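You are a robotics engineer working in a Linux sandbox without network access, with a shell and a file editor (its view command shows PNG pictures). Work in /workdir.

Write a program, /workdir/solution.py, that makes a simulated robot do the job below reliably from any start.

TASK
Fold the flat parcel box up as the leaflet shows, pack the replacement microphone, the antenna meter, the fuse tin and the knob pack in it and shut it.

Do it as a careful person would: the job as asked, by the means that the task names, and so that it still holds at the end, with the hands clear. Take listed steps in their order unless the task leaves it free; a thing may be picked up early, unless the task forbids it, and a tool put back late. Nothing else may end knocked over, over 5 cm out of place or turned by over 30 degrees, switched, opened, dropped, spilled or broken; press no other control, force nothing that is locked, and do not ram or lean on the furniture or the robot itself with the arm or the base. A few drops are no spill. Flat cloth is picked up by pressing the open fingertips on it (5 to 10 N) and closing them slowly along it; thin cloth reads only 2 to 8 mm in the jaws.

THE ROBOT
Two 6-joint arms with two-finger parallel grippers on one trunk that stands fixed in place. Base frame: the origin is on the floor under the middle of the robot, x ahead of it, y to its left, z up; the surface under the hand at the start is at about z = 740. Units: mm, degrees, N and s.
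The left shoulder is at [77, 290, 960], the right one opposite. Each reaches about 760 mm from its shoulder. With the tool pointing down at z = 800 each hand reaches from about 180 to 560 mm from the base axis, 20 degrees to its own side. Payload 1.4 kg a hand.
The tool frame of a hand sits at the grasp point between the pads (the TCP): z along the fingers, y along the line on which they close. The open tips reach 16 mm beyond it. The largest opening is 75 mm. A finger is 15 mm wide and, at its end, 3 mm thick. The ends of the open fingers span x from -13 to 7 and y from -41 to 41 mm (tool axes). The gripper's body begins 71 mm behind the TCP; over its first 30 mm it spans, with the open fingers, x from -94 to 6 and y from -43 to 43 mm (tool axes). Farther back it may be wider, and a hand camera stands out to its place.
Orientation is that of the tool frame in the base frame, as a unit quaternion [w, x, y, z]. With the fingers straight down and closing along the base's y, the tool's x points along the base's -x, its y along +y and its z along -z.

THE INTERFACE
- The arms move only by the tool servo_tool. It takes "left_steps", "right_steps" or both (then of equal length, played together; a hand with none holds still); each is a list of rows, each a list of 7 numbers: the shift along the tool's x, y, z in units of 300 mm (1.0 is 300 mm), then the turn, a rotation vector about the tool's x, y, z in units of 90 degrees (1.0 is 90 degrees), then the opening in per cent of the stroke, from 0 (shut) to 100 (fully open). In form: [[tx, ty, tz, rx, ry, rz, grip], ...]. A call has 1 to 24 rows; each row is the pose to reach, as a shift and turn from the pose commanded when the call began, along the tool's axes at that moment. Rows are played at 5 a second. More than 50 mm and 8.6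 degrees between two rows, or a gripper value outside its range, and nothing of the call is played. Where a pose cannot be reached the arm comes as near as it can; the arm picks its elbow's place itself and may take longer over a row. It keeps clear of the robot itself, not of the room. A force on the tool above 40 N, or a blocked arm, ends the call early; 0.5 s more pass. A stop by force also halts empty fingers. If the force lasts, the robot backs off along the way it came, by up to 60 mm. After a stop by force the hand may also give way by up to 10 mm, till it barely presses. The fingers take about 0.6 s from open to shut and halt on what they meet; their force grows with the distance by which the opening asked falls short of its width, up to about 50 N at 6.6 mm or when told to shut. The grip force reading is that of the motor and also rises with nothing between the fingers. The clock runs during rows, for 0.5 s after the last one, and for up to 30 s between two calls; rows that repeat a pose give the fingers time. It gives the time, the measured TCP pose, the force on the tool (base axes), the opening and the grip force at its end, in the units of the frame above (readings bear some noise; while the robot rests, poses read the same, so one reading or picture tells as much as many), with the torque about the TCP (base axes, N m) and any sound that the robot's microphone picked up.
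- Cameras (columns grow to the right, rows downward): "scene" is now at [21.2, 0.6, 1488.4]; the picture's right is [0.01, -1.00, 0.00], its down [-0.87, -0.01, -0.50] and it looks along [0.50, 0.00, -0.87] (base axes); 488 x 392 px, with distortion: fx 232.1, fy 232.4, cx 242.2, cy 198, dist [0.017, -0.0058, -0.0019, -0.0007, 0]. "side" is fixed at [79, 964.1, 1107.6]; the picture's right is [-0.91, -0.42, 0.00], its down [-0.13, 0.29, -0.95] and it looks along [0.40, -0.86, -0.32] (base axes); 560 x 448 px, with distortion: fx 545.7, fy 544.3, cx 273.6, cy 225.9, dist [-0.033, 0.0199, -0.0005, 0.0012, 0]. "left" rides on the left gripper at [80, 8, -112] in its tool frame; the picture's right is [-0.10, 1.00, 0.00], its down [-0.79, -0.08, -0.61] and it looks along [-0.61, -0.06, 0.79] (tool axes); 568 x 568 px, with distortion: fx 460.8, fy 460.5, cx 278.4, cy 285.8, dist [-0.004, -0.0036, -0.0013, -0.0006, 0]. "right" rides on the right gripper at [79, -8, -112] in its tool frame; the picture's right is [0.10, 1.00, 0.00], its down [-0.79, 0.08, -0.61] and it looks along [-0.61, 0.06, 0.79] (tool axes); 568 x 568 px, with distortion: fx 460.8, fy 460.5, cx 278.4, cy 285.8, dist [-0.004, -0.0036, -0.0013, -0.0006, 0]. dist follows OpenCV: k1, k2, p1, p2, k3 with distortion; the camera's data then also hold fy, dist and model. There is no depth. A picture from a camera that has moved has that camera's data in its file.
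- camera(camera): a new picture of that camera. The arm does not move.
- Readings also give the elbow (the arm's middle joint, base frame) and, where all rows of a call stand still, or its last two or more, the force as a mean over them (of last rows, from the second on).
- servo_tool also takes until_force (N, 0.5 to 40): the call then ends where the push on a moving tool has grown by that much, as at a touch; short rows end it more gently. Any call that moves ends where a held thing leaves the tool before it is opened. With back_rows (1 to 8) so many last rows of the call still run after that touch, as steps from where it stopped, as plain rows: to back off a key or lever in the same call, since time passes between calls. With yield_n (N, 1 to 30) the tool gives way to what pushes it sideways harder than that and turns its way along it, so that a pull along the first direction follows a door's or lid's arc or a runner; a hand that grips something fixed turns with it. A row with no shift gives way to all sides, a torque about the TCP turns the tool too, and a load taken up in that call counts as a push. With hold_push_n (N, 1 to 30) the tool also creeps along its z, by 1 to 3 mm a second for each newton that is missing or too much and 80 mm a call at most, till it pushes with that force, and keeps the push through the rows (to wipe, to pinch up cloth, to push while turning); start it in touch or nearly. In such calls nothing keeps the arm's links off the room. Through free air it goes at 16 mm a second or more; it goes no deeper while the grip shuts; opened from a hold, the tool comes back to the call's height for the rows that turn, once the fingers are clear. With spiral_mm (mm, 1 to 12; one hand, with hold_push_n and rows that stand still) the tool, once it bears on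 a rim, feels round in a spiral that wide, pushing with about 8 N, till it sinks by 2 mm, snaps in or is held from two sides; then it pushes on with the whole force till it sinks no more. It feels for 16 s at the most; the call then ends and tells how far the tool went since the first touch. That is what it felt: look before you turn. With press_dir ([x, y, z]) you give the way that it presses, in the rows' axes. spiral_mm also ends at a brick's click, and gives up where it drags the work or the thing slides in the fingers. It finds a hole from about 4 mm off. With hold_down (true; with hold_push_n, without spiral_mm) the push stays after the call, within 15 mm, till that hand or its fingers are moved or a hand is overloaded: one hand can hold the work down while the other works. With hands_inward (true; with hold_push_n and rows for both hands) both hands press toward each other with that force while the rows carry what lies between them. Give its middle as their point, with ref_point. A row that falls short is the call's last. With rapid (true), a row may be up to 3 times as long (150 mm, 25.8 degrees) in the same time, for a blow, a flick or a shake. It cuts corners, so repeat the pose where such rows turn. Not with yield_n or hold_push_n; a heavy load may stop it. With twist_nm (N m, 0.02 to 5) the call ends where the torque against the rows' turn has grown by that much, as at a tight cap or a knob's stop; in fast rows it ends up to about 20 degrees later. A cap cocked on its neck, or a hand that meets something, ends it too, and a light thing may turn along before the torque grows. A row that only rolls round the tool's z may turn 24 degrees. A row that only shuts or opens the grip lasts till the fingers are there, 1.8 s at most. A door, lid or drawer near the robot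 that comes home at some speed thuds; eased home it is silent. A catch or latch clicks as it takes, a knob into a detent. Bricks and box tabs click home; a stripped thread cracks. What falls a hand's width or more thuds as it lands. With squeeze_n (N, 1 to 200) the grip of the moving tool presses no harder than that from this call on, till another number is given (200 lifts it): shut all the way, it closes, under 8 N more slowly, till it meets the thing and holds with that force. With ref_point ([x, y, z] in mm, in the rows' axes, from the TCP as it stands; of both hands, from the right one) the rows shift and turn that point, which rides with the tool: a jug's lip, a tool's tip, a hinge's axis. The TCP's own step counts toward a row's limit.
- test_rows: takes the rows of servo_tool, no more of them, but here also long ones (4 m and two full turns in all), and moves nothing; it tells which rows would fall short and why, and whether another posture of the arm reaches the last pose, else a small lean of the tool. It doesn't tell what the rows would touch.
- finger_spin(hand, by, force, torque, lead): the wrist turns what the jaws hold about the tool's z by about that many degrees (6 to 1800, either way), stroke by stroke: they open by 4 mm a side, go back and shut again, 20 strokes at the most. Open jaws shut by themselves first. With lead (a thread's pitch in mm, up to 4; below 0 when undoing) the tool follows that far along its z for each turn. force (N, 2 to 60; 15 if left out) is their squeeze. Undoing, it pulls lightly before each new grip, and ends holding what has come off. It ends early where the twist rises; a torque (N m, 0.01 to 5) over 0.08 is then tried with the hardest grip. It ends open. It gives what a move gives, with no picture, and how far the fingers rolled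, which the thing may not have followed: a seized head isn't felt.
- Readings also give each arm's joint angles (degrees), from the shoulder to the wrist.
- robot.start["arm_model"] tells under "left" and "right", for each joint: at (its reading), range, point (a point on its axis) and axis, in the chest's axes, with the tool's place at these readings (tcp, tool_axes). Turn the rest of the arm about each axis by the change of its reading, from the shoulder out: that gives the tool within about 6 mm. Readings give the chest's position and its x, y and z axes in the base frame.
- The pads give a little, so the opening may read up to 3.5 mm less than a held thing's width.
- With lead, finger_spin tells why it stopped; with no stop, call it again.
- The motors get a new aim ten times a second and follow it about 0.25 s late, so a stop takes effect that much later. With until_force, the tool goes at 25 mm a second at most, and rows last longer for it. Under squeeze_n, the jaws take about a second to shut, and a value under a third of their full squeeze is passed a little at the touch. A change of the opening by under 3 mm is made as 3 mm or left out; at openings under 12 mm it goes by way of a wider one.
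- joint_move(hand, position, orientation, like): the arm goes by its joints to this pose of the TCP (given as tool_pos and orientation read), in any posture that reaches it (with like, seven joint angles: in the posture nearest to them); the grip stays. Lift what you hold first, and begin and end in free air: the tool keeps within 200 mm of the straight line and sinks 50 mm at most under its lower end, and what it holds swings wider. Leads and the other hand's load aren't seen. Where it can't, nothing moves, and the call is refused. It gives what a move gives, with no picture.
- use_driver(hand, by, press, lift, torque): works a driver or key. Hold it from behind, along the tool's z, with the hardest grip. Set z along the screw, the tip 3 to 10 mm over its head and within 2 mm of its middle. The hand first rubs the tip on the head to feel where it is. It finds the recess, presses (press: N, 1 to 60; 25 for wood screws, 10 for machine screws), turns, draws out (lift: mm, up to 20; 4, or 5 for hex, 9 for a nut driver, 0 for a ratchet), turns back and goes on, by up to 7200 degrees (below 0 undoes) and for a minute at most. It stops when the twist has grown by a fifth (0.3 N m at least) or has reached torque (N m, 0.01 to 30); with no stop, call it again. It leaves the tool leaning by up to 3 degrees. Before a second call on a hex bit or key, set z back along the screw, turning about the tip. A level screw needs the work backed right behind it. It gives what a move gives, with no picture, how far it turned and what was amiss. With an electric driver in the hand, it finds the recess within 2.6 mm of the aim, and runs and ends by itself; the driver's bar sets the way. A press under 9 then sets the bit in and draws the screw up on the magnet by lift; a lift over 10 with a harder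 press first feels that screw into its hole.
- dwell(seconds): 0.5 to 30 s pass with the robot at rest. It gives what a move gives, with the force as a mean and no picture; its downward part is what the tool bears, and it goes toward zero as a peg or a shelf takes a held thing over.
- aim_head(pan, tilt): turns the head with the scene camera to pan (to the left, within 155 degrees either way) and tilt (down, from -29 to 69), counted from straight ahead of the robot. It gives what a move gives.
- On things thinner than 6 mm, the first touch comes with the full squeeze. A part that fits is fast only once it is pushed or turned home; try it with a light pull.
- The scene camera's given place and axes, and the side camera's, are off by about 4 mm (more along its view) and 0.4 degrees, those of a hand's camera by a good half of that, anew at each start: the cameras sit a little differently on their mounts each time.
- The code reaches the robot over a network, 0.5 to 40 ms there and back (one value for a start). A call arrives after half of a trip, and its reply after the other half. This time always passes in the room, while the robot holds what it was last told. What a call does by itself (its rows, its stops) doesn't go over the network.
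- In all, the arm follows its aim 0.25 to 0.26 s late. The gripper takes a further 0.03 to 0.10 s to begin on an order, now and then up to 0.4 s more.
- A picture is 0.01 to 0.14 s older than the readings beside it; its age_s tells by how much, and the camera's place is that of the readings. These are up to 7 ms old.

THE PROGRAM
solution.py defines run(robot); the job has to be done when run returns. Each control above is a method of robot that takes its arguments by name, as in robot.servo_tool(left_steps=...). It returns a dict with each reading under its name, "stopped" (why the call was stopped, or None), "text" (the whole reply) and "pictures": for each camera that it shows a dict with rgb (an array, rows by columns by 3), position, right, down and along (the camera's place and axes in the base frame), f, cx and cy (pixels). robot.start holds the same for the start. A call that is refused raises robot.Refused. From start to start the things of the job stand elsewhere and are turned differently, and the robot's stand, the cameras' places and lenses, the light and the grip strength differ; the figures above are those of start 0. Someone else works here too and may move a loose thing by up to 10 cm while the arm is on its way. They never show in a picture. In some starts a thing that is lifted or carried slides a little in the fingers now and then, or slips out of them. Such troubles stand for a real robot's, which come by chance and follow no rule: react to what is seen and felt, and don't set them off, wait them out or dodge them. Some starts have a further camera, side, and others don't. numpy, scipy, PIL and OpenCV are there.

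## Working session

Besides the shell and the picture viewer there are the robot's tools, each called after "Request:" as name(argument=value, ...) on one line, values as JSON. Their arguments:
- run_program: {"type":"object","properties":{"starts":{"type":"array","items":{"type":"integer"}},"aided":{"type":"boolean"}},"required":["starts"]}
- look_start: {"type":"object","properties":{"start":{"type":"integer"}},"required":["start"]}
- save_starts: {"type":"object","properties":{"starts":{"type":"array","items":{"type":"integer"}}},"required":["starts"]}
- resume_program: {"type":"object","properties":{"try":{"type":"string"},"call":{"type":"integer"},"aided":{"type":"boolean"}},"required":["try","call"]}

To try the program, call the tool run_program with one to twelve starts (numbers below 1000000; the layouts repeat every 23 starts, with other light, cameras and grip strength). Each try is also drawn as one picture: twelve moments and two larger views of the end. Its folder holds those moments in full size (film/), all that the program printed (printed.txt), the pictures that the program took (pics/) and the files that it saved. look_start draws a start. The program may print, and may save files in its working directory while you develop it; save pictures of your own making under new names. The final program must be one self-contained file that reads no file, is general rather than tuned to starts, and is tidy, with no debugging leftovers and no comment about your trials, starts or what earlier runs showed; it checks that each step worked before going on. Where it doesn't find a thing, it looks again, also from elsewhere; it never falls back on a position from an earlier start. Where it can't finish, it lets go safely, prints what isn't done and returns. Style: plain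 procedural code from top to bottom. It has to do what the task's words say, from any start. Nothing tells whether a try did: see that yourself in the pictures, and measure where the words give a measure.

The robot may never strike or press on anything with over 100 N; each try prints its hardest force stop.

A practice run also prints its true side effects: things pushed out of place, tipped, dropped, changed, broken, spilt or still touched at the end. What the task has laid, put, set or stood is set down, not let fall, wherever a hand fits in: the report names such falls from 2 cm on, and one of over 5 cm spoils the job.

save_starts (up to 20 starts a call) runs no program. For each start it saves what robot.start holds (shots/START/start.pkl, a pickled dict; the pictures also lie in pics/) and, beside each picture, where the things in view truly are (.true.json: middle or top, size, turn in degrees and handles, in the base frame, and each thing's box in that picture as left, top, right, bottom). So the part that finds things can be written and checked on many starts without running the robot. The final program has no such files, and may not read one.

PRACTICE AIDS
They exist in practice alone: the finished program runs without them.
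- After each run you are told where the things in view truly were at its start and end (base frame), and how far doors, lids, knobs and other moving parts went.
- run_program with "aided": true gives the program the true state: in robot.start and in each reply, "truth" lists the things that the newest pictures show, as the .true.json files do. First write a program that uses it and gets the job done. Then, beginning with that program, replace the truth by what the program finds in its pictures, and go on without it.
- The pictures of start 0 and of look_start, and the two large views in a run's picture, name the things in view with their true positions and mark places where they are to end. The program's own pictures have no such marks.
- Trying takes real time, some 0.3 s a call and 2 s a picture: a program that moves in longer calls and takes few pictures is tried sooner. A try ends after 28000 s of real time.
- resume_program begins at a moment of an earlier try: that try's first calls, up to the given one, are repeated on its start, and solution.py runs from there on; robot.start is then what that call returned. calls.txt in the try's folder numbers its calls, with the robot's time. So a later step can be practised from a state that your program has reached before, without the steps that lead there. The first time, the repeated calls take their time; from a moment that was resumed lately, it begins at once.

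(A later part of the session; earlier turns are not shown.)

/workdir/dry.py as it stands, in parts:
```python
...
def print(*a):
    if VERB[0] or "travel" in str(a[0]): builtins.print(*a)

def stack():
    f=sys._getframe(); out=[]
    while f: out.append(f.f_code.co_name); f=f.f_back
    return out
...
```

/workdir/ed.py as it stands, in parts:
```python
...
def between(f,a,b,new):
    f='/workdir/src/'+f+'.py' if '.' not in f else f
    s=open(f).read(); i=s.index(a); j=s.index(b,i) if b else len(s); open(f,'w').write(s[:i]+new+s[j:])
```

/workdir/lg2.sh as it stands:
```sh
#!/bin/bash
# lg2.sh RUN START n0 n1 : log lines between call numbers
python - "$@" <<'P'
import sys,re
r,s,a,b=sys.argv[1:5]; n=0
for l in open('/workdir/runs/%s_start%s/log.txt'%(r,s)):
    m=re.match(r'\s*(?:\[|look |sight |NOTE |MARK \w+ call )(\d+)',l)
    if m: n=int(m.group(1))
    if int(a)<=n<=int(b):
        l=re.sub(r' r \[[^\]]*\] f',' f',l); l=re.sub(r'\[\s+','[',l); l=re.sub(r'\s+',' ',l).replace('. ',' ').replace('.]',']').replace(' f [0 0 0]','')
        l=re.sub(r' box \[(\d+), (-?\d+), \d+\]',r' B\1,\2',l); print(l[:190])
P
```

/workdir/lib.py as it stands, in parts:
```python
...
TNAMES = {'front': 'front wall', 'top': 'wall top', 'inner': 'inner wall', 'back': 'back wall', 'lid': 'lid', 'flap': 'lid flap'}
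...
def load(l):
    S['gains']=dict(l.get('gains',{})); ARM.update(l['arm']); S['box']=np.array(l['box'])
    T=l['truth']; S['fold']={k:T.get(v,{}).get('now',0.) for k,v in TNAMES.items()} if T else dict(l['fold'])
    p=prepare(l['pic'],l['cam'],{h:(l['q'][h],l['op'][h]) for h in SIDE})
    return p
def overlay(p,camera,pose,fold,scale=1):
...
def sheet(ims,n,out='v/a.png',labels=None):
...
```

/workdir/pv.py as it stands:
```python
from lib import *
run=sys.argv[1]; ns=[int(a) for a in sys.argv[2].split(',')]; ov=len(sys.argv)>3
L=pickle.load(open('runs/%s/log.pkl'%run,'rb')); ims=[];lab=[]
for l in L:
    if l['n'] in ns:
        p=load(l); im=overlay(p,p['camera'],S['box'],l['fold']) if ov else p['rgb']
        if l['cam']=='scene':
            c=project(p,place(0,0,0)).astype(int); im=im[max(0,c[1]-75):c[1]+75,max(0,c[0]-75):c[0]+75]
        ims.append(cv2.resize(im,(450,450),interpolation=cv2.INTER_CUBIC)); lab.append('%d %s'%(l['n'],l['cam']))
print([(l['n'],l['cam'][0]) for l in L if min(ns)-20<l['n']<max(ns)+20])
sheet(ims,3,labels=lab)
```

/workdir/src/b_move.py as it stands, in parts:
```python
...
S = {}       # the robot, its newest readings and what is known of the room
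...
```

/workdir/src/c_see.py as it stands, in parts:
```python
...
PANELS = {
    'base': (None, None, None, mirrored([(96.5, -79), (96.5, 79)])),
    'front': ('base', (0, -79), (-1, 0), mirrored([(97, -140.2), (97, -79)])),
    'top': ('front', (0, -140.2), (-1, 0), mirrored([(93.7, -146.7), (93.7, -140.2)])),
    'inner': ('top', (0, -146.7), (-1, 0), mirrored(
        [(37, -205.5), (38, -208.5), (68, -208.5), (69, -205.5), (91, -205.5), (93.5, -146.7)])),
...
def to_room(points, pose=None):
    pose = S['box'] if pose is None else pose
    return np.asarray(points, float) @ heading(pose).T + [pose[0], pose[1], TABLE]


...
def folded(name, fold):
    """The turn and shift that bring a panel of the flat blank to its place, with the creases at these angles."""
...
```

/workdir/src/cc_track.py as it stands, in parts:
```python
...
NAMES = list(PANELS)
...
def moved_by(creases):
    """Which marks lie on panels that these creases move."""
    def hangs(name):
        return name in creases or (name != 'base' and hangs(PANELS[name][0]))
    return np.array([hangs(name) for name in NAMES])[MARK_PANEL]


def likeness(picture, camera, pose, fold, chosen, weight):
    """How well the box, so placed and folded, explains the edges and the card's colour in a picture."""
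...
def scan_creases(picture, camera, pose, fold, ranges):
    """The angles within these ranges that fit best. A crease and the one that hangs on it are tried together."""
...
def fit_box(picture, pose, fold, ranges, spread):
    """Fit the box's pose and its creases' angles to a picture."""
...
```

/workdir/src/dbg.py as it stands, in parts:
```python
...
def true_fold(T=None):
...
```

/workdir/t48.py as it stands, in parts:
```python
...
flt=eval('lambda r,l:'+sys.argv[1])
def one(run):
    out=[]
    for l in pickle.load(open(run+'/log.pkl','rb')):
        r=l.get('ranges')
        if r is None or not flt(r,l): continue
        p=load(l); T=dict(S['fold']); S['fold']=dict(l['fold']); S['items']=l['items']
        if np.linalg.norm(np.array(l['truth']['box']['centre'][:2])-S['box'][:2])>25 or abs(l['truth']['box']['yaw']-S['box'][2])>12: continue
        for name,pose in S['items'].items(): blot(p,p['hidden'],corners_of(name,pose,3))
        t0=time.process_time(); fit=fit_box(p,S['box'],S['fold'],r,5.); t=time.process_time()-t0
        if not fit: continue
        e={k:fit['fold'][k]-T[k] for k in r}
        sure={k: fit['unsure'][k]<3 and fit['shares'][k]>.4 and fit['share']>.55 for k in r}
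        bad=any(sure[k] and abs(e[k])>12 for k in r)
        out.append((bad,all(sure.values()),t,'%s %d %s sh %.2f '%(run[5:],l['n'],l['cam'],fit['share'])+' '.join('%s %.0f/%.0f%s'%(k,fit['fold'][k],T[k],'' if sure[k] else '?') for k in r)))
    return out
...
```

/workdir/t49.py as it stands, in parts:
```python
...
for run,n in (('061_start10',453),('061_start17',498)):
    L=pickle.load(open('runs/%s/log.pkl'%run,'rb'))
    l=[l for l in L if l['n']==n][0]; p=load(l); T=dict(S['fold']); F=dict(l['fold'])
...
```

```bash
cd /workdir; for s in 12 19; do a=$(grep "MARK pack" runs/061_start$s/log.txt | awk '{print $4}'); b=$(grep "MARK shut_lid" runs/061_start$s/log.txt | awk '{print $4}'); ./lg2.sh 061 $s $a $b | grep -v "look\|over r\|down r" | cut -c1-120; echo; done; python pv.py 061_start14 152,167,993,1003,1034,1037
```

```text
MARK pack call 660 t 1081.0 
 spot fuse tin [605.1 -184.3 45 ] 0.97 
 spot knob pack [495.1 -188.3 177 ] 1.04 
 spot microphone [271.1 -166.3 283 ] 0.78 
 spot antenna meter [367.1 -202.3 268 ] 0.64 
 sight 670 microphone [265.1 -169.3 281 ] score 0.86 err [-2.9 -3.3 0 ] 
TUMBLE microphone [(np.float64(-36.58899175818513), 1), (np.float64(-26.759108888303132), -1)] 
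 spot fuse tin [605.1 -184.3 45 ] 0.97 
 spot knob pack [495.1 -188.3 177 ] 1.04 
 spot microphone [267.1 -170.3 284 ] 0.76 
 spot antenna meter [367.1 -202.3 268 ] 0.64 
 sight 687 antenna meter [403.1 -234.3 266 ] score 0.42 err [-2.9 8.7 -4 ] 
 posture (86, 44, 22) True [403.1 -234.3 266 ] 0.42 
 posture (86, 22, 44) False [392.1 -220.3 91 ] 0.45 
 posture (86, 44, 22) False [402.1 -231.3 88 ] 0.51 
TUMBLE not seen antenna meter 
 spot fuse tin [605.1 -184.3 45 ] 0.97 
 spot knob pack [495.1 -188.3 177 ] 1.04 
 spot microphone [267.1 -170.3 284 ] 0.76 
 spot antenna meter [409.1 -242.3 272 ] 0.65 
 sight 696 knob pack [486.1 -194.3 176 ] score 1.16 err [-4.9 -5.3 0 ] 
TUMBLE knob pack [(np.float64(-40.55696586263173), 1), (np.float64(17.381477315005707), -1)] 
MARK tumbled call 709 t 1166.3 
 spot fuse tin [605.1 -184.3 45 ] 0.97 
 spot knob pack [493.1 -174.3 171 ] 1.04 
 spot microphone [267.1 -170.3 284 ] 0.76 
 spot antenna meter [409.1 -242.3 272 ] 0.65 
 sight 716 antenna meter [402.1 -249.3 270 ] score 0.69 err [-3.9 -6.3 0 ] 
[721] around antenna meter (0, 20, 0) r [-17.7 -314.5 5.9] e [0.7 0 1.3] op 66.9 0.1 IW=95 B393,70 4 0 
[722] took r [-18.4 -314.2 5.6] e [-0.1 0.4 1 ] op 43.7 25.2 B393,70 4 0 
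 sight 745 antenna meter [430.3 100 184 ] score 0.75 err [3.3 -2 -1 ] 
 sight 750 fuse tin [601.1 -190.3 44 ] score 1.05 err [-1.9 -6.3 1 ] 
[754] around fuse tin (180, 20, 0) r [184.2 -273.9 3.3] e [-1.4 -1.1 0.7] op 61.6 0.0 B393,70 4 0 
[755] took r [188 -273.2 6.4] e [2.4 -0.4 3.7] op 37.3 23.0 B393,70 4 0 
 sight 776 fuse tin [343.7 95.7 4 ] score 0.82 err [-0.3 -3.3 1 ] 
 posture (58, 38, 18) False [343.7 95.7 4 ] 0.82 
 posture (58, 18, 38) False [324.7 85.7 7 ] 0.74 
 sight 781 knob pack [485.1 -179.3 172 ] score 1.15 err [-3.9 -5.3 0 ] 
 sight 785 knob pack [483.1 -178.3 172 ] score 1.08 err [-5.9 -4.3 0 ] 
[789] around knob pack (0, 16, 0) r [65.8 -253.7 2.3] e [-4.4 -2.6 -1.3] op 65.1 0.0 B393,70 4 0 
[790] took r [69.7 -253.4 4 ] e [-0.5 -2.3 0.3] op 39.3 24.8 B393,70 4 0 
 sight 816 knob pack [450.2 49.4 4 ] score 1.25 err [2.2 -3.6 0 ] 
 sight 823 knob pack [449.2 50.4 4 ] score 1.22 err [1.2 -2.6 0 ] 
[830] around knob pack (180, 16, 0) r [51.3 -18.7 22.3] e [-2.3 0 15.7] op 49.9 0.0 B393,70 4 0 
 sight 836 knob pack [450.2 50.4 4 ] score 1.23 err [1.2 -2.6 0 ] 
 sight 839 knob pack [449.2 49.4 4 ] score 1.21 err [0.2 -3.6 0 ] 
[843] around knob pack (180, 16, 0) r [53.9 -18.3 10.4] e [0.4 1.5 3.8] op 49.9 0.1 B393,70 4 0 
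[844] took r [54.5 -18.2 10.4] e [0.9 1.5 3.8] op 39.3 22.5 B393,70 4 0 
 sight 864 knob pack [440.1 46.7 4 ] score 1.21 err [0.1 -3.3 1 ] 
 sight 869 microphone [262.1 -173.3 282 ] score 0.86 err [-2.9 -3.3 0 ] 
[872] around microphone (0, 8, 0) r [-147.3 -230.4 7 ] e [0.5 0.2 1.2] op 72.0 0.1 B393,70 4 0 
[873] took r [-148.4 -230.9 6 ] e [-0.6 -0.3 0.2] op 46.5 21.9 B393,70 4 0 
 sight 891 microphone [355.4 44 186 ] score 0.88 err [-0.6 -2 1 ] 
 spot fuse tin [221.1 -78.3 90 ] 0.26 
 spot knob pack [221.1 217.7 90 ] 0.27 
 spot microphone [217.1 -280.3 92 ] 0.25 
 spot antenna meter [219.1 -282.3 96 ] 0.25 
MARK shut_lid call 894 t 1384.9 

MARK pack call 664 t 1093.9 
 spot fuse tin [444.4 -196.7 148 ] 0.9 
 spot knob pack [376.4 -288.7 42 ] 0.97 
 spot microphone [326.4 -174.7 198 ] 0.62 
 spot antenna meter [266.4 -304.7 289 ] 0.62 
 sight 672 microphone [325.4 -179.7 196 ] score 0.89 err [-0.6 -0.7 2 ] 
TUMBLE microphone [(np.float64(-9.453011560022276), 1), (np.float64(16.262750809764626), -1)] 
 spot fuse tin [444.4 -196.7 148 ] 0.9 
 spot knob pack [376.4 -288.7 42 ] 0.97 
 spot microphone [322.4 -172.7 194 ] 0.62 
 spot antenna meter [266.4 -304.7 289 ] 0.62 
 sight 688 antenna meter [262.4 -305.7 287 ] score 0.85 err [-2.6 2.3 2 ] 
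TUMBLE antenna meter [(np.float64(-34.47554775888615), 1), (np.float64(-19.58461883537612), -1)] 
 spot fuse tin [444.4 -196.7 148 ] 0.9 
 spot knob pack [376.4 -288.7 42 ] 0.97 
 spot microphone [322.4 -172.7 194 ] 0.63 
 spot antenna meter [258.4 -304.7 291 ] 0.65 
 sight 703 antenna meter [254.4 -304.7 287 ] score 0.85 err [-3.6 3.3 1 ] 
TUMBLE antenna meter [(np.float64(-18.119891951820577), -1)] 
 spot fuse tin [444.4 -196.7 148 ] 0.9 
 spot knob pack [376.4 -288.7 42 ] 0.97 
 spot microphone [322.4 -172.7 194 ] 0.63 
 spot antenna meter [252.4 -304.7 289 ] 0.6 
 sight 719 fuse tin [444.4 -199.7 150 ] score 1.12 err [1.4 -0.7 2 ] 
TUMBLE fuse tin [(np.float64(-52.206379330784415), 1), (np.float64(10.566762722153495), -1)] 
MARK tumbled call 731 t 1207.5 
 spot fuse tin [448.4 -188.7 152 ] 0.9 
 spot knob pack [376.4 -288.7 42 ] 0.97 
 spot microphone [322.4 -172.7 194 ] 0.63 
 spot antenna meter [250.4 -304.7 291 ] 0.61 
 sight 740 antenna meter [248.4 -305.7 287 ] score 0.78 err [-1.6 1.3 1 ] 
[743] around antenna meter (180, 20, 6) r [-177.5 -358.6 6.1] e [-0.2 -0.4 0.5] op 75.0 0.1 B386,69 4 0 
[744] took r [-178.9 -360 5.6] e [-1.6 -1.8 -0 ] op 44.6 25.1 B386,69 4 0 
 sight 770 antenna meter [428.9 107 6 ] score 0.74 err [6.9 1 1 ] 
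 sight 774 fuse tin [446.4 -191.7 152 ] score 1.10 err [0.4 -0.7 -1 ] 
[777] around fuse tin (0, 8, 0) r [28.3 -260.3 5.5] e [0.8 3.4 2.8] op 61.6 0.0 B386,69 4 0 
[778] took r [27.3 -261.1 3.8] e [-0.2 2.6 1 ] op 37.2 23.7 B386,69 4 0 
 sight 802 fuse tin [339.5 99.9 5 ] score 1.07 err [4.5 -0.1 0 ] 
 sight 805 knob pack [373.4 -290.7 44 ] score 1.13 err [-1.6 0.3 2 ] 
[811] around knob pack (180, 16, 0) r [-54.8 -358.8 3 ] e [-2.4 -0.5 -0.6] op 65.0 0.1 LBE=84 B386,69 4 0 
[812] took r [-52.9 -358 3.1] e [-0.6 0.3 -0.5] op 39.5 22.5 B386,69 4 0 
 sight 836 knob pack [439.8 50 5 ] score 1.28 err [5.8 0 1 ] 
 sight 839 microphone [321.4 -175.7 197 ] score 0.89 err [-0.6 -0.7 0 ] 
[843] around microphone (0, 8, 0) r [-92.9 -235.2 6.3] e [-0.4 1.4 0.6] op 72.0 0.0 B386,69 4 0 
[844] took r [-92.8 -235.5 5.9] e [-0.3 1.1 0.2] op 46.5 23.3 B386,69 4 0 
 sight 867 microphone [349.5 43.9 186 ] score 0.87 err [3.5 -0.1 2 ] 
 spot fuse tin [210.4 -340.7 90 ] 0.27 
 spot knob pack [210.4 -336.7 90 ] 0.26 
 spot microphone [206.4 -328.7 92 ] 0.27 
 spot antenna meter [208.4 -334.7 97 ] 0.26 
MARK shut_lid call 870 t 1376.3 

[(145, 'r'), (152, 'r'), (167, 'r'), (173, 'l'), (207, 'l'), (211, 's'), (216, 'l'), (234, 'l'), (253, 'l'), (268, 'l'), (287, 'l'), (291, 'l'), (300, 'l'), (308, 'l'), (316, 'r'), (334, 'l'), (354, 'l'), (357, 'l'), (377, 'l'), (392, 'l'), (413, 'l'), (431, 'l'), (437, 'l'), (461, 'l'), (469, 'r'), (483, 'l'), (496, 'l'), (504, 'r'), (515, 'l'), (534, 'l'), (539, 'l'), (553, 'l'), (557, 'l'), (570, 'l'), (577, 'l'), (587, 'r'), (606, 'r'), (610, 'l'), (622, 'r'), (648, 'r'), (696, 'r'), (715, 'l'), (721, 'l'), (738, 'l'), (755, 'l'), (759, 'l'), (787, 'l'), (801, 'l'), (816, 'l'), (817, 's'), (823, 'l'), (830, 'l'), (849, 'l'), (850, 's'), (856, 'l'), (861, 'l'),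 (875, 'l'), (887, 'l'), (900, 'l'), (914, 's'), (923, 'r'), (936, 'r'), (955, 'r'), (960, 'r'), (974, 'r'), (989, 'r'), (993, 'r'), (1000, 'r'), (1003, 'r'), (1034, 'r'), (1037, 'r'), (1048, 'r')]
```

View /workdir/v/a.png

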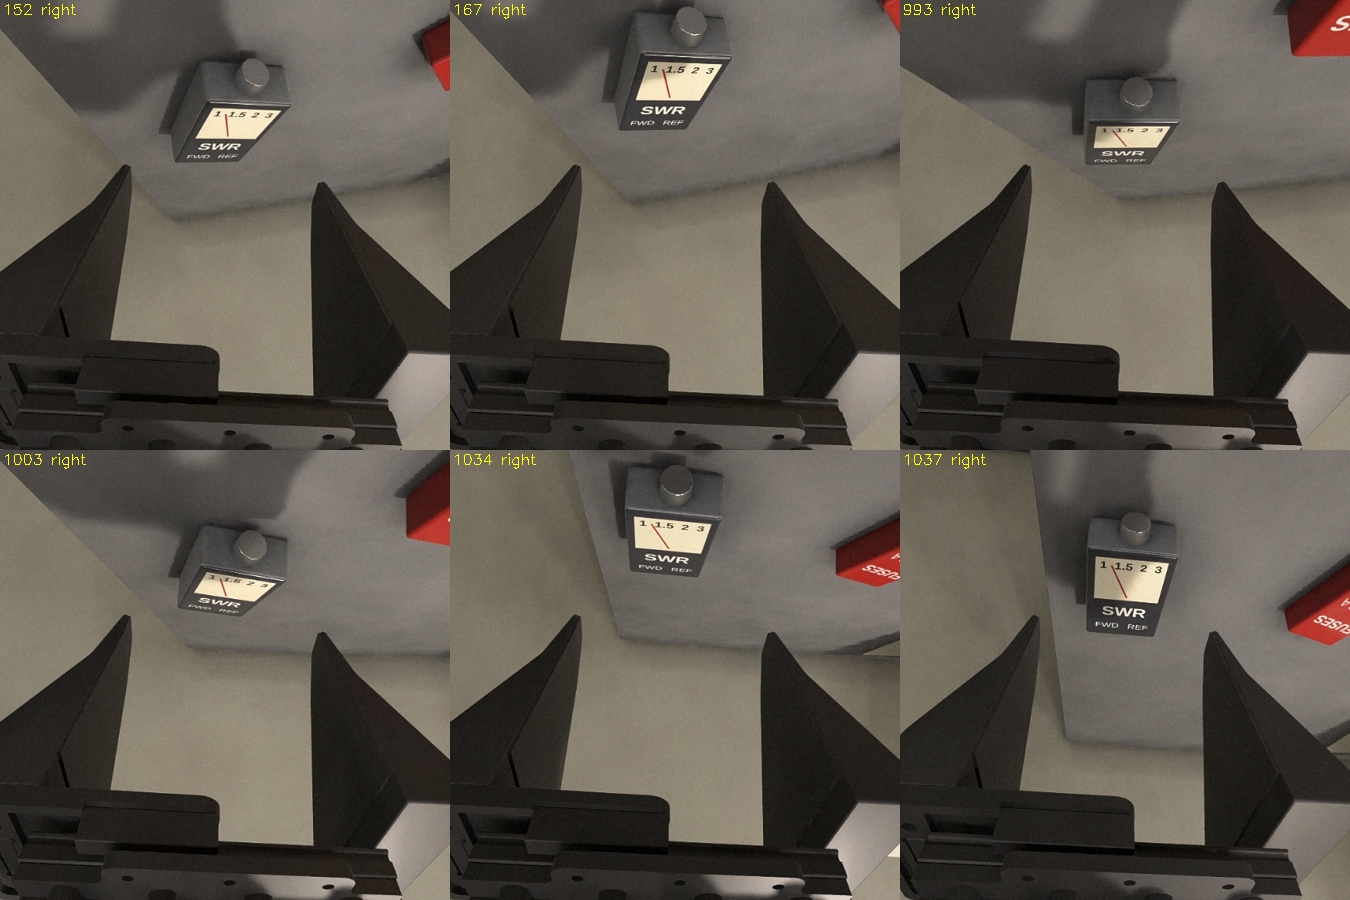

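```bash
cd /workdir; for r in runs/060_* runs/061_*; do if grep -q "\] raise l" $r/log.txt; then echo -n "${r#runs/}: "; grep -E "^DONE" $r/log.txt | grep -oE "(LS|RS|LLW|RLW)=[0-9]+" | tr '\n' ' '; a=$(grep "MARK shut_lid" $r/log.txt | awk '{print $4}'); ./lg2.sh ${r:5:3} ${r#*start} $a 3000 | grep -E "\] (raise|lid|in) l" | sed -E 's/^\[[0-9]+\] //; s/ l \[[^]]*\]//; s/op [0-9.]+ [0-9.]+//; s/B[0-9]+,.*//; s/(LBE|RBE|BW)=[0-9]+ //g' | tr '\n' '|'; ./lg2.sh ${r:5:3} ${r#*start} $a 3000 | grep "\] down l" | tail -1 | sed -E 's/.* e (\[[^]]*\]).*/\1/'; fi; done
```

```text
060_start0: LLW=88 LS=89 RLW=88 RS=88 raise e [4 2.3 1.1] f [0.4 -1.6 -1 ]  L=45 |lid e [-3.1 1.7 -2 ] f [0.3 -0.9 -0.2]  L=56 |in e [2 -3.2 1.8] f [1.9 -4.3 -3.3]  L=73 LF=100 |[2 -5.3 3.2]
060_start1: LLW=88 LS=89 RLW=88 RS=89 raise e [0.4 1.9 -1 ] f [0.6 -1.9 -1.1]  L=47 |lid e [-1.5 1.2 -0.8] f [0.4 -1.5 -0.6]  L=57 |in e [2.2 -2.7 1.3] f [1 -3.1 -2.4]  L=78 |[3.1 -2.7 2.9]
060_start16: LLW=88 LS=89 RLW=89 RS=89 raise e [0.8 0.8 0.2] f [0.7 -2.1 -2.2]  L=41 |lid e [-0.8 0.4 -3.6] f [0.8 -2.1 -0.9]  L=58 |in e [2.9 -2.2 1.8] f [0.5 -3.3 -2.1]  L=73 |[-0.4 -4.3 1.9]
060_start18: LLW=88 LS=89 RLW=88 RS=88 raise e [1.5 0.7 -0.5] f [0.1 -1.8 -0.9]  L=49 |lid e [-0.9 0.3 -0.9] f [0.3 -1.4 -0.1]  L=57 |in e [1.5 -0.6 1.3] f [0.5 -2.9 -2.3]  L=74 LF=101 |[0.9 -2.3 1.8]
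060_start2: LLW=88 LS=89 RLW=89 RS=88 raise e [0.4 2.1 -0.2] f [0.5 -1.9 -0.8]  L=39 |lid e [-1.1 1.3 -2.3] f [0.1 -1.2 0.1]  L=58 |in e [0.3 -0.4 -0.1] f [0.7 -2.8 -2 ]  L=74 |[1.9 -2.6 2.4]
060_start21: LLW=89 LS=89 RLW=88 RS=89 raise e [-0.7 1.4 -0.2] f [-0.2 -0.3 -0.4]  L=49 |lid e [-1 1 -1.2] f [0.1 -0.4 0.6]  L=57 |in e [2 -1.2 1.9] f [0.1 -1.8 -1.4]  L=74 LF=99 |[0.8 -2.4 2.2]
060_start3: LLW=88 LS=89 RLW=88 RS=88 raise e [-1.1 2.7 -0.2] f [0.8 -1.8 -2.1]  L=48 |lid e [-1.9 1.7 -3.7] f [0.8 -1.3 -0.7]  L=59 |in e [1.1 -2.3 2.1] f [1.2 -2.2 -1.9]  L=77 LF=95 |[1 -1.6 1.8]
060_start4: LLW=88 LS=89 RLW=88 RS=89 raise e [0.3 2.9 -0.7] f [0.6 -2.3 -1.6]  L=47 |lid e [0.1 -0.2 -1 ] f [0.5 -1.6 -0.3]  L=58 |in e [0.9 0 0.8] f [1.1 -3.2 -2.5]  L=73 LF=100 |[0.3 -3.7 2.8]
060_start5: LLW=88 LS=89 RLW=89 RS=88 raise e [0.1 1.7 0.5] f [0.5 -2.3 -2.1]  L=46 |lid e [-0.5 1.7 -2.8] f [0.7 -2.1 -0.8]  L=58 |in e [1.2 -1.6 1.7] f [1.3 -4.2 -2.4]  L=73 LF=99 |[1.8 -5.1 2.5]
060_start6: LLW=88 LS=89 RLW=88 RS=88 raise e [-1.7 2.5 -1.5] f [0.3 -2 -1.3]  L=44 |lid e [-0.8 1 -3 ] f [0.3 -1.2 -0.1]  L=58 |in e [3 -1.9 2.4] f [0.3 -2.3 -2 ]  L=75 |[-0.2 -1.1 -0.4]
060_start7: LLW=88 LS=89 RLW=88 RS=88 raise e [0.5 2.5 -1.3] f [0.1 -1.7 -0.8]  L=43 |lid e [-1 0.4 -1.8] f [0.2 -0.9 0.3]  L=59 |in e [0.4 0 1.6] f [0.9 -3 -2.5]  L=74 |[0.4 -2.2 1.5]
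061_start12: LLW=88 LS=89 RLW=88 RS=89 raise e [2.2 1.6 1.2] f [1.1 -2.6 -2.5]  L=38 |lid e [-0.8 2.8 -4.3] f [1 -2.4 -1.4]  L=58 |in e [2.8 -5 3.1] f [1.2 -3.8 -2.7]  L=73 |[0.1 -3.9 1.8]
061_start14: LLW=89 LS=89 RLW=76 RS=88 raise e [0 3.3 0.6] f [0.7 -2.5 -2.6]  L=41 |lid e [13.6 25.1 0.1] f [0.4 -5.3 -2.8]  L=37 |in e [9.5 15.3 20.9] f [1.1 -4 -4.3]  L=44 |[23.6 -12.5 39.4]
061_start19: LLW=88 LS=89 RLW=88 RS=89 raise e [0.6 1.4 0.3] f [0.5 -1.7 -1.3]  L=46 |lid e [-0.2 0.2 -1.2] f [0.3 -1.3 -0.2]  L=57 |in e [0.8 -2.7 1.3] f [1.2 -3.4 -2.5]  L=74 LF=98 |[0 -2.3 1 ]
061_start20: LLW=88 LS=89 RLW=88 RS=88 raise e [-0.4 2.3 -1.6] f [0.1 -1.5 -0.9]  L=40 |lid e [-1 3.2 -5.7] f [0.5 -1.4 0.3]  L=59 |in e [5 -4.8 4.7] f [0.7 -2.3 -1.2]  L=74 LF=99 |[2.5 -3 2.9]
061_start22: LLW=89 LS=89 RLW=88 RS=88 raise e [0.5 1.5 -0.1] f [-0.1 -1.1 -0.8]  L=50 |lid e [-1.9 -0.2 -2.3] f [0.1 -0.3 0.8]  L=58 |in e [1 1.4 1.9] f [1.1 -3.1 -2.4]  L=73 |[0.4 -2.5 1 ]
```

```bash
cd /workdir; cat > t50.py <<'E'
from lib import *
L=pickle.load(open('runs/061_start14/log.pkl','rb'))
for l in L:
    if l['n']>1040:
        T=l['truth']; t=T['box']['at']
        print(l['n'],l['cam'],' '.join('%s=%.1f%s'%(k,T[TNAMES[k]]['now'],'' if T[TNAMES[k]]['at']>t-.3 else '?') for k in ('near side','far side','near wing','far wing','back','lid','near back ear','far back ear')))
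E
python t50.py; python pv.py 061_start14 1155,1183,1201,1212,1217,1218; ls runs/061_start14/film | head -20
```

```text
1048 right near side=89.0? far side=88.9 near wing=89.5? far wing=89.0 back=24.8 lid=30.0 near back ear=87.2 far back ear=87.7
1062 right near side=89.0 far side=88.9 near wing=89.5? far wing=88.9 back=23.3 lid=30.0? near back ear=87.2 far back ear=87.7
1066 right near side=89.0? far side=88.9 near wing=89.5 far wing=88.9? back=23.3? lid=30.0 near back ear=87.2? far back ear=87.7
1082 scene near side=89.0 far side=88.9? near wing=89.5 far wing=88.9 back=22.7 lid=30.0 near back ear=87.2 far back ear=87.7
1091 right near side=89.0? far side=88.9 near wing=89.5 far wing=88.9? back=22.7? lid=30.0 near back ear=87.2? far back ear=87.7
1107 scene near side=89.0 far side=91.3? near wing=89.4 far wing=88.8 back=21.6 lid=29.5 near back ear=87.2 far back ear=87.7
1109 scene near side=89.0 far side=91.3? near wing=89.4 far wing=88.8 back=21.6 lid=29.5 near back ear=87.2 far back ear=87.7
1111 scene near side=89.0 far side=91.3? near wing=89.4 far wing=88.8 back=21.6 lid=29.5 near back ear=87.2 far back ear=87.7
1118 right near side=89.0? far side=91.3 near wing=89.4 far wing=88.8 back=21.6? lid=29.5? near back ear=87.2? far back ear=87.7
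1133 right near side=89.0 far side=91.3? near wing=89.4 far wing=88.8? back=21.6 lid=29.5 near back ear=87.2 far back ear=87.7
1148 right near side=89.0 far side=91.3? near wing=89.4 far wing=88.8? back=21.6 lid=29.5 near back ear=87.2 far back ear=87.7
1151 scene near side=89.0 far side=91.3? near wing=89.4 far wing=88.8 back=21.6 lid=29.5 near back ear=87.2 far back ear=87.7
1155 right near side=89.0 far side=91.3 near wing=89.4? far wing=88.8? back=21.6? lid=29.5? near back ear=87.2 far back ear=87.7
1183 right near side=89.0? far side=91.2? near wing=89.4 far wing=85.9 back=90.0 lid=37.6 near back ear=89.6 far back ear=102.7?
1201 right near side=89.0? far side=91.2? near wing=89.4 far wing=84.1 back=83.1 lid=43.9 near back ear=89.6? far back ear=102.7?
1211 left near side=89.0 far side=88.8 near wing=89.4 far wing=76.6 back=71.9 lid=43.4 near back ear=88.3 far back ear=88.2
1212 scene near side=89.0 far side=88.8 near wing=89.4 far wing=76.6 back=71.9 lid=43.4 near back ear=88.3 far back ear=88.2
1213 left near side=89.0 far side=88.8 near wing=89.4 far wing=76.6 back=71.8 lid=43.4 near back ear=88.3 far back ear=88.2
1217 left near side=89.0 far side=88.8? near wing=89.3 far wing=76.5 back=62.4 lid=44.7 near back ear=87.7 far back ear=88.1
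1219 scene near side=89.0? far side=88.8? near wing=89.3 far wing=76.5 back=62.4? lid=24.3 near back ear=87.7? far back ear=88.1?
1220 side near side=89.0? far side=88.8? near wing=89.3 far wing=76.5 back=62.4? lid=24.3 near back ear=87.7? far back ear=88.1?
[(1148, 'r'), (1151, 's'), (1155, 'r'), (1183, 'r'), (1201, 'r'), (1211, 'l'), (1212, 's'), (1213, 'l'), (1217, 'l'), (1219, 's'), (1220, 's')]
00_0s.png
01_78s.png
02_124s.png
03_242s.png
04_359s.png
05_635s.png
06_790s.png
07_1079s.png
08_1261s.png
09_1624s.png
10_1681s.png
11_1771s.png
```

View /workdir/v/a.png

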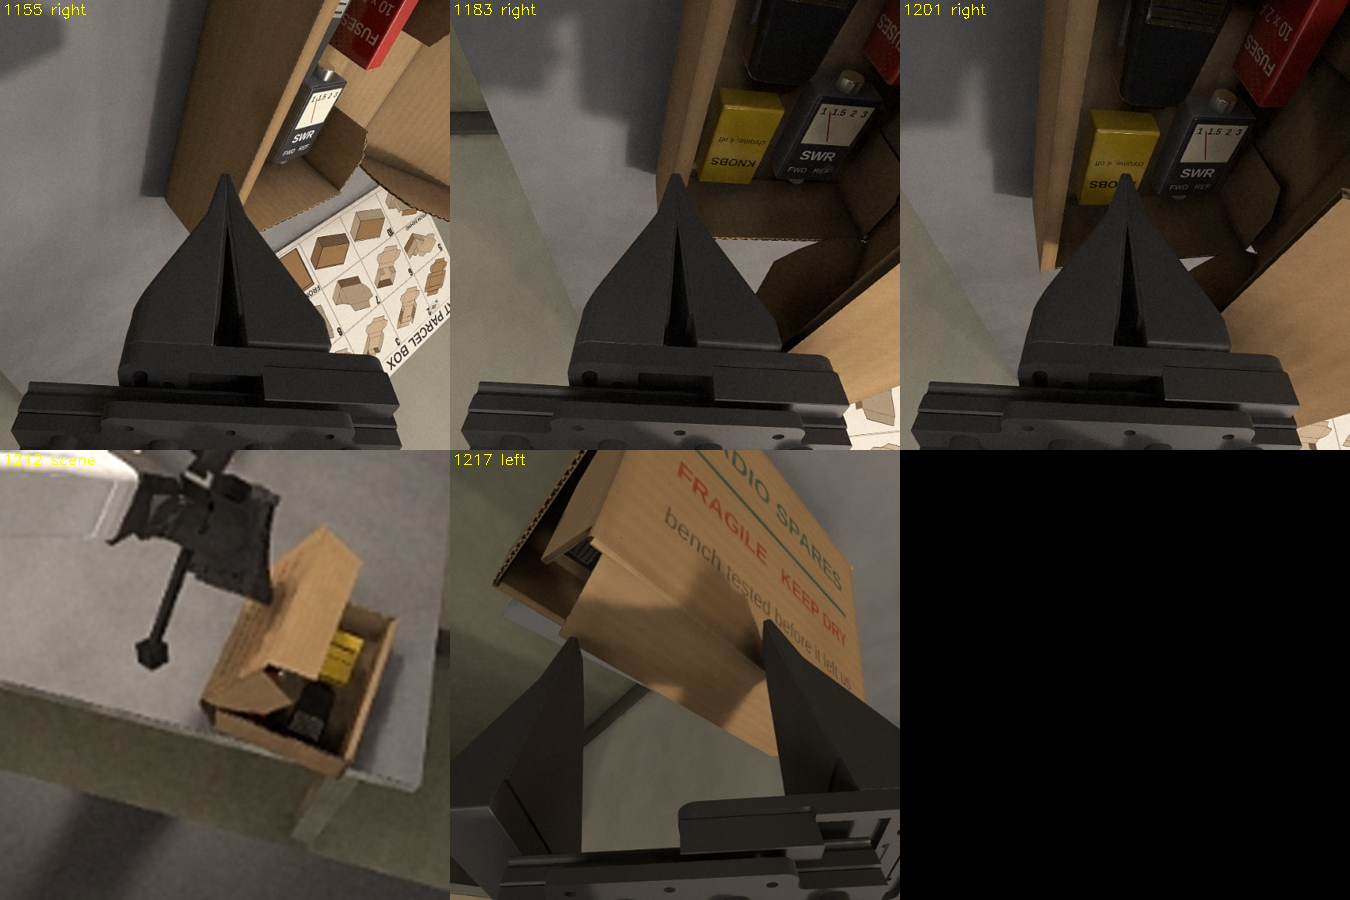

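```bash
cd /workdir; cp -r src old/src_1330; cat ed.py; cat > e10.py <<'E'
from ed import *
between('cc_track', 'def scan_creases', 'def fit_box', '''def scan_creases(picture, camera, pose, fold, ranges):
    """The angles within these ranges that fit best. A crease and the one that hangs on it are tried together."""
    fold = dict(fold)
    lattice = lambda grids: np.stack(np.meshgrid(*grids), -1).reshape(-1, len(grids))
    for name in [name for name in NAMES if name in ranges]:
        group = [name] + [other for other in ranges if (name, other) in (('back', 'lid'), ('front', 'inner'))]
        chosen, before, paired = moved_by(group), [fold[key] for key in group], len(group) > 1
        shear = np.array([[1, -1], [0, 1]]) if paired and name == 'back' else np.eye(len(group))
        middle, spans = np.array([(np.mean(ranges[key]), np.ptp(ranges[key])) for key in group]).T
        count = 9 if paired else int(spans[0] / 2) + 3
        steps = spans / (count - 1)
        trials = middle + lattice([np.arange(count) - (count - 1) / 2] * len(group)) * steps @ shear
        while True:
            weight = min(1., 2.5 / steps[0]) ** 2
            scores = [likeness(picture, camera, pose, {**fold, **dict(zip(group, trial))}, chosen, weight)
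                      - 1e-3 * np.abs(trial - before).sum() for trial in trials]
            best = trials[np.argsort(scores)[::-1][:6 if paired else 2]]
            if steps[0] < 1:
                break
            steps = steps / 2
            around = lattice([[-1, 0, 1]] * len(group)) * steps @ shear
            trials = np.unique((best[:, None] + around).reshape(-1, len(group)).round(3), axis=0)
        fold.update(zip(group, best[0]))
    return fold


''')
E
python e10.py
python - <<'E'
import re
s=open('/workdir/t48.py').read()
s=s.replace("def one(run):", '''def true_fold(T, old):
    f = {k: T.get(v, {}).get('now', 0.) for k, v in TNAMES.items()}
    n = T['box']['at']; fresh = [k for k in ('back', 'lid', 'flap', 'near wing', 'far wing') if TNAMES[k] in T and T[TNAMES[k]]['at'] > n - 2]
    stale = [k for k in ('back', 'lid') if k not in fresh]
    if stale and fresh:
        pose = np.r_[T['box']['centre'][:2], T['box']['yaw']]; old = np.array([old[k] for k in stale])
        def err(x):
            g = {**f, **dict(zip(stale, x))}; out = []
            for k in fresh:
                o = np.array(PANELS[k][3]); R, t = folded(k, g)
                out.append(to_room(R @ np.r_[(o.min(0) + o.max(0)) / 2, 0] + t, pose) - T[TNAMES[k]]['centre'])
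            return np.r_[np.ravel(out), (x - old) / 15]
        f.update(zip(stale, least_squares(err, old).x))
    return f
def one(run):''').replace("T=dict(S['fold']);","T=true_fold(l['truth'],l['fold']);")
open('/workdir/t48.py','w').write(s)
E
time python t48.py "'inner' in r or ('lid' in r and 'back' in r)" 061 060_start1
```

```text
def sub(f,a,b,n=1):
    f='/workdir/src/'+f+'.py' if '.' not in f else f
    s=open(f).read(); assert s.count(a)>=1,(f,a); open(f,'w').write(s.replace(a,b) if n==0 else s.replace(a,b,n))
def between(f,a,b,new):
    f='/workdir/src/'+f+'.py' if '.' not in f else f
    s=open(f).read(); i=s.index(a); j=s.index(b,i) if b else len(s); open(f,'w').write(s[:i]+new+s[j:])
    060_start1 654 left sh 0.62 near wing 93/89 back 33/41? lid 21/26?
    060_start1 667 left sh 0.89 back 39/43? lid 29/24?
BAD 060_start14 728 left sh 0.66 near wing 96/89 back 58/44 lid 6/22
    060_start16 597 left sh 0.87 back 44/45? lid 27/23?
    060_start16 627 left sh 0.82 near wing 92/89 back 47/44? lid 12/23?
BAD 060_start16 658 left sh 0.79 back 45/41 lid 14/25 flap 20/-4
BAD 060_start18 778 left sh 0.56 near wing 113/88 back 44/41? lid 11/26?
BAD 060_start18 813 left sh 0.85 back 46/44 lid 21/26 flap 10/-4
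BAD 061_start12 593 left sh 0.74 near wing 92/89 back 50/43 lid 3/22
    061_start12 598 left sh 0.75 back 40/46? lid 24/18?
BAD 061_start12 634 left sh 0.79 back 45/42 lid 13/23 flap 21/-4
    061_start13 709 left sh 0.66 near wing 67/89? back 44/43? lid 23/28?
BAD 061_start14 816 left sh 0.67 near wing 93/88 back 47/43 lid 11/25
BAD 061_start14 823 left sh 0.84 near wing 60/88 back 44/44 lid 19/23
    061_start14 830 left sh 0.57 back 42/43 lid 24/25?
    061_start14 849 left sh 0.61 near wing 93/90 back 36/37? lid 20/31?
BAD 061_start14 856 left sh 0.82 near wing 90/90 back 48/39 lid 12/27
BAD 061_start14 887 left sh 0.82 back 45/42 lid 17/26 flap 15/-4
    061_start15 693 left sh 0.63 near wing 91/90 back 36/41? lid 18/26?
    061_start19 605 left sh 0.77 near wing 111/88? back 43/44 lid 21/26
    061_start19 609 left sh 0.80 back 42/46? lid 28/23?
    061_start20 655 left sh 0.77 near wing 90/89 back 45/43 lid 12/23?
BAD 061_start20 659 left sh 0.70 back 59/45 lid 1/20
BAD 061_start20 684 left sh 0.81 back 46/43 lid 16/23 flap 10/-4
BAD 061_start22 753 left sh 0.82 back 47/42 lid 18/29 flap 19/-4
    061_start8 589 left sh 0.95 back 44/45? lid 27/27?
    061_start8 616 left sh 0.82 near wing 88/89 back 43/43? lid 24/28?
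    061_start9 627 left sh 0.54 near wing 72/88? back 45/43? lid 26/27?
104 bad 13 unsure 16 time 3.44
real	3m9.202s
user	6m0.471s
sys	0m1.170s
```

```bash
cd /workdir; cat > t51.py <<'E'
from lib import *
src=open('t48.py').read(); exec(src[src.index('def true_fold'):src.index('def one')])
ims=[];lab=[]
for a in sys.argv[1:]:
    run,n=a.split(':'); n=int(n)
    L=pickle.load(open('runs/%s/log.pkl'%run,'rb'))
    l=[l for l in L if l['n']==n][0]; p=load(l); T=true_fold(l['truth'],l['fold']); S['fold']=dict(l['fold'])
    fit=fit_box(p,S['box'],S['fold'],l['ranges'],5.)
    ch=moved_by(l['ranges'])
    print(a,'box err',S['box'][:2]-l['truth']['box']['centre'][:2],'fit moved',fit['pose']-S['box'],{k:(round(fit['fold'][k]),round(T[k]),round(l['fold'][k])) for k in l['ranges']},'like fit %.0f true %.0f'%(likeness(p,fit['camera'],fit['pose'],fit['fold'],ch,1),likeness(p,p['camera'],S['box'],T,ch,1)))
    ims+= [overlay(p,p['camera'],S['box'],T), overlay(p,fit['camera'],fit['pose'],fit['fold'])]; lab+=[a+' true','fit']
sheet([cv2.resize(i,(400,400),interpolation=cv2.INTER_AREA) for i in ims],4,labels=lab)
E
python t51.py 061_start20:659 061_start12:593 061_start14:816 061_start12:634 061_start14:823 061_start13:709
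```

```text
061_start20:659 box err [ 9.13 -1.61] fit moved [ 0.86 -4.    0.  ] {'back': (59, 45, 44), 'lid': (1, 20, 20)} like fit 2 true 95
061_start12:593 box err [ 6.51 -3.67] fit moved [-2.98 -3.2  -0.08] {'near wing': (92, 89, 91), 'back': (50, 43, 45), 'lid': (3, 22, 22)} like fit 576 true 562
061_start14:816 box err [ 3.16 -5.67] fit moved [-1.96 -1.19  0.87] {'near wing': (93, 88, 91), 'back': (46, 43, 45), 'lid': (12, 25, 22)} like fit 538 true 612
061_start12:634 box err [ 5. -7.] fit moved [-1.07  3.55 -0.08] {'back': (45, 42, 44), 'lid': (13, 23, 18), 'flap': (21, -4, 16)} like fit 300 true 321
061_start14:823 box err [ 1.13 -6.8 ] fit moved [ 4.53 -0.67  0.05] {'near wing': (60, 88, 117), 'back': (43, 44, 45), 'lid': (19, 23, 22)} like fit 363 true 374
061_start13:709 box err [10.    1.51] fit moved [-5.22 -4.02  0.51] {'near wing': (52, 89, 91), 'back': (43, 43, 45), 'lid': (23, 28, 22)} like fit 561 true 613
```

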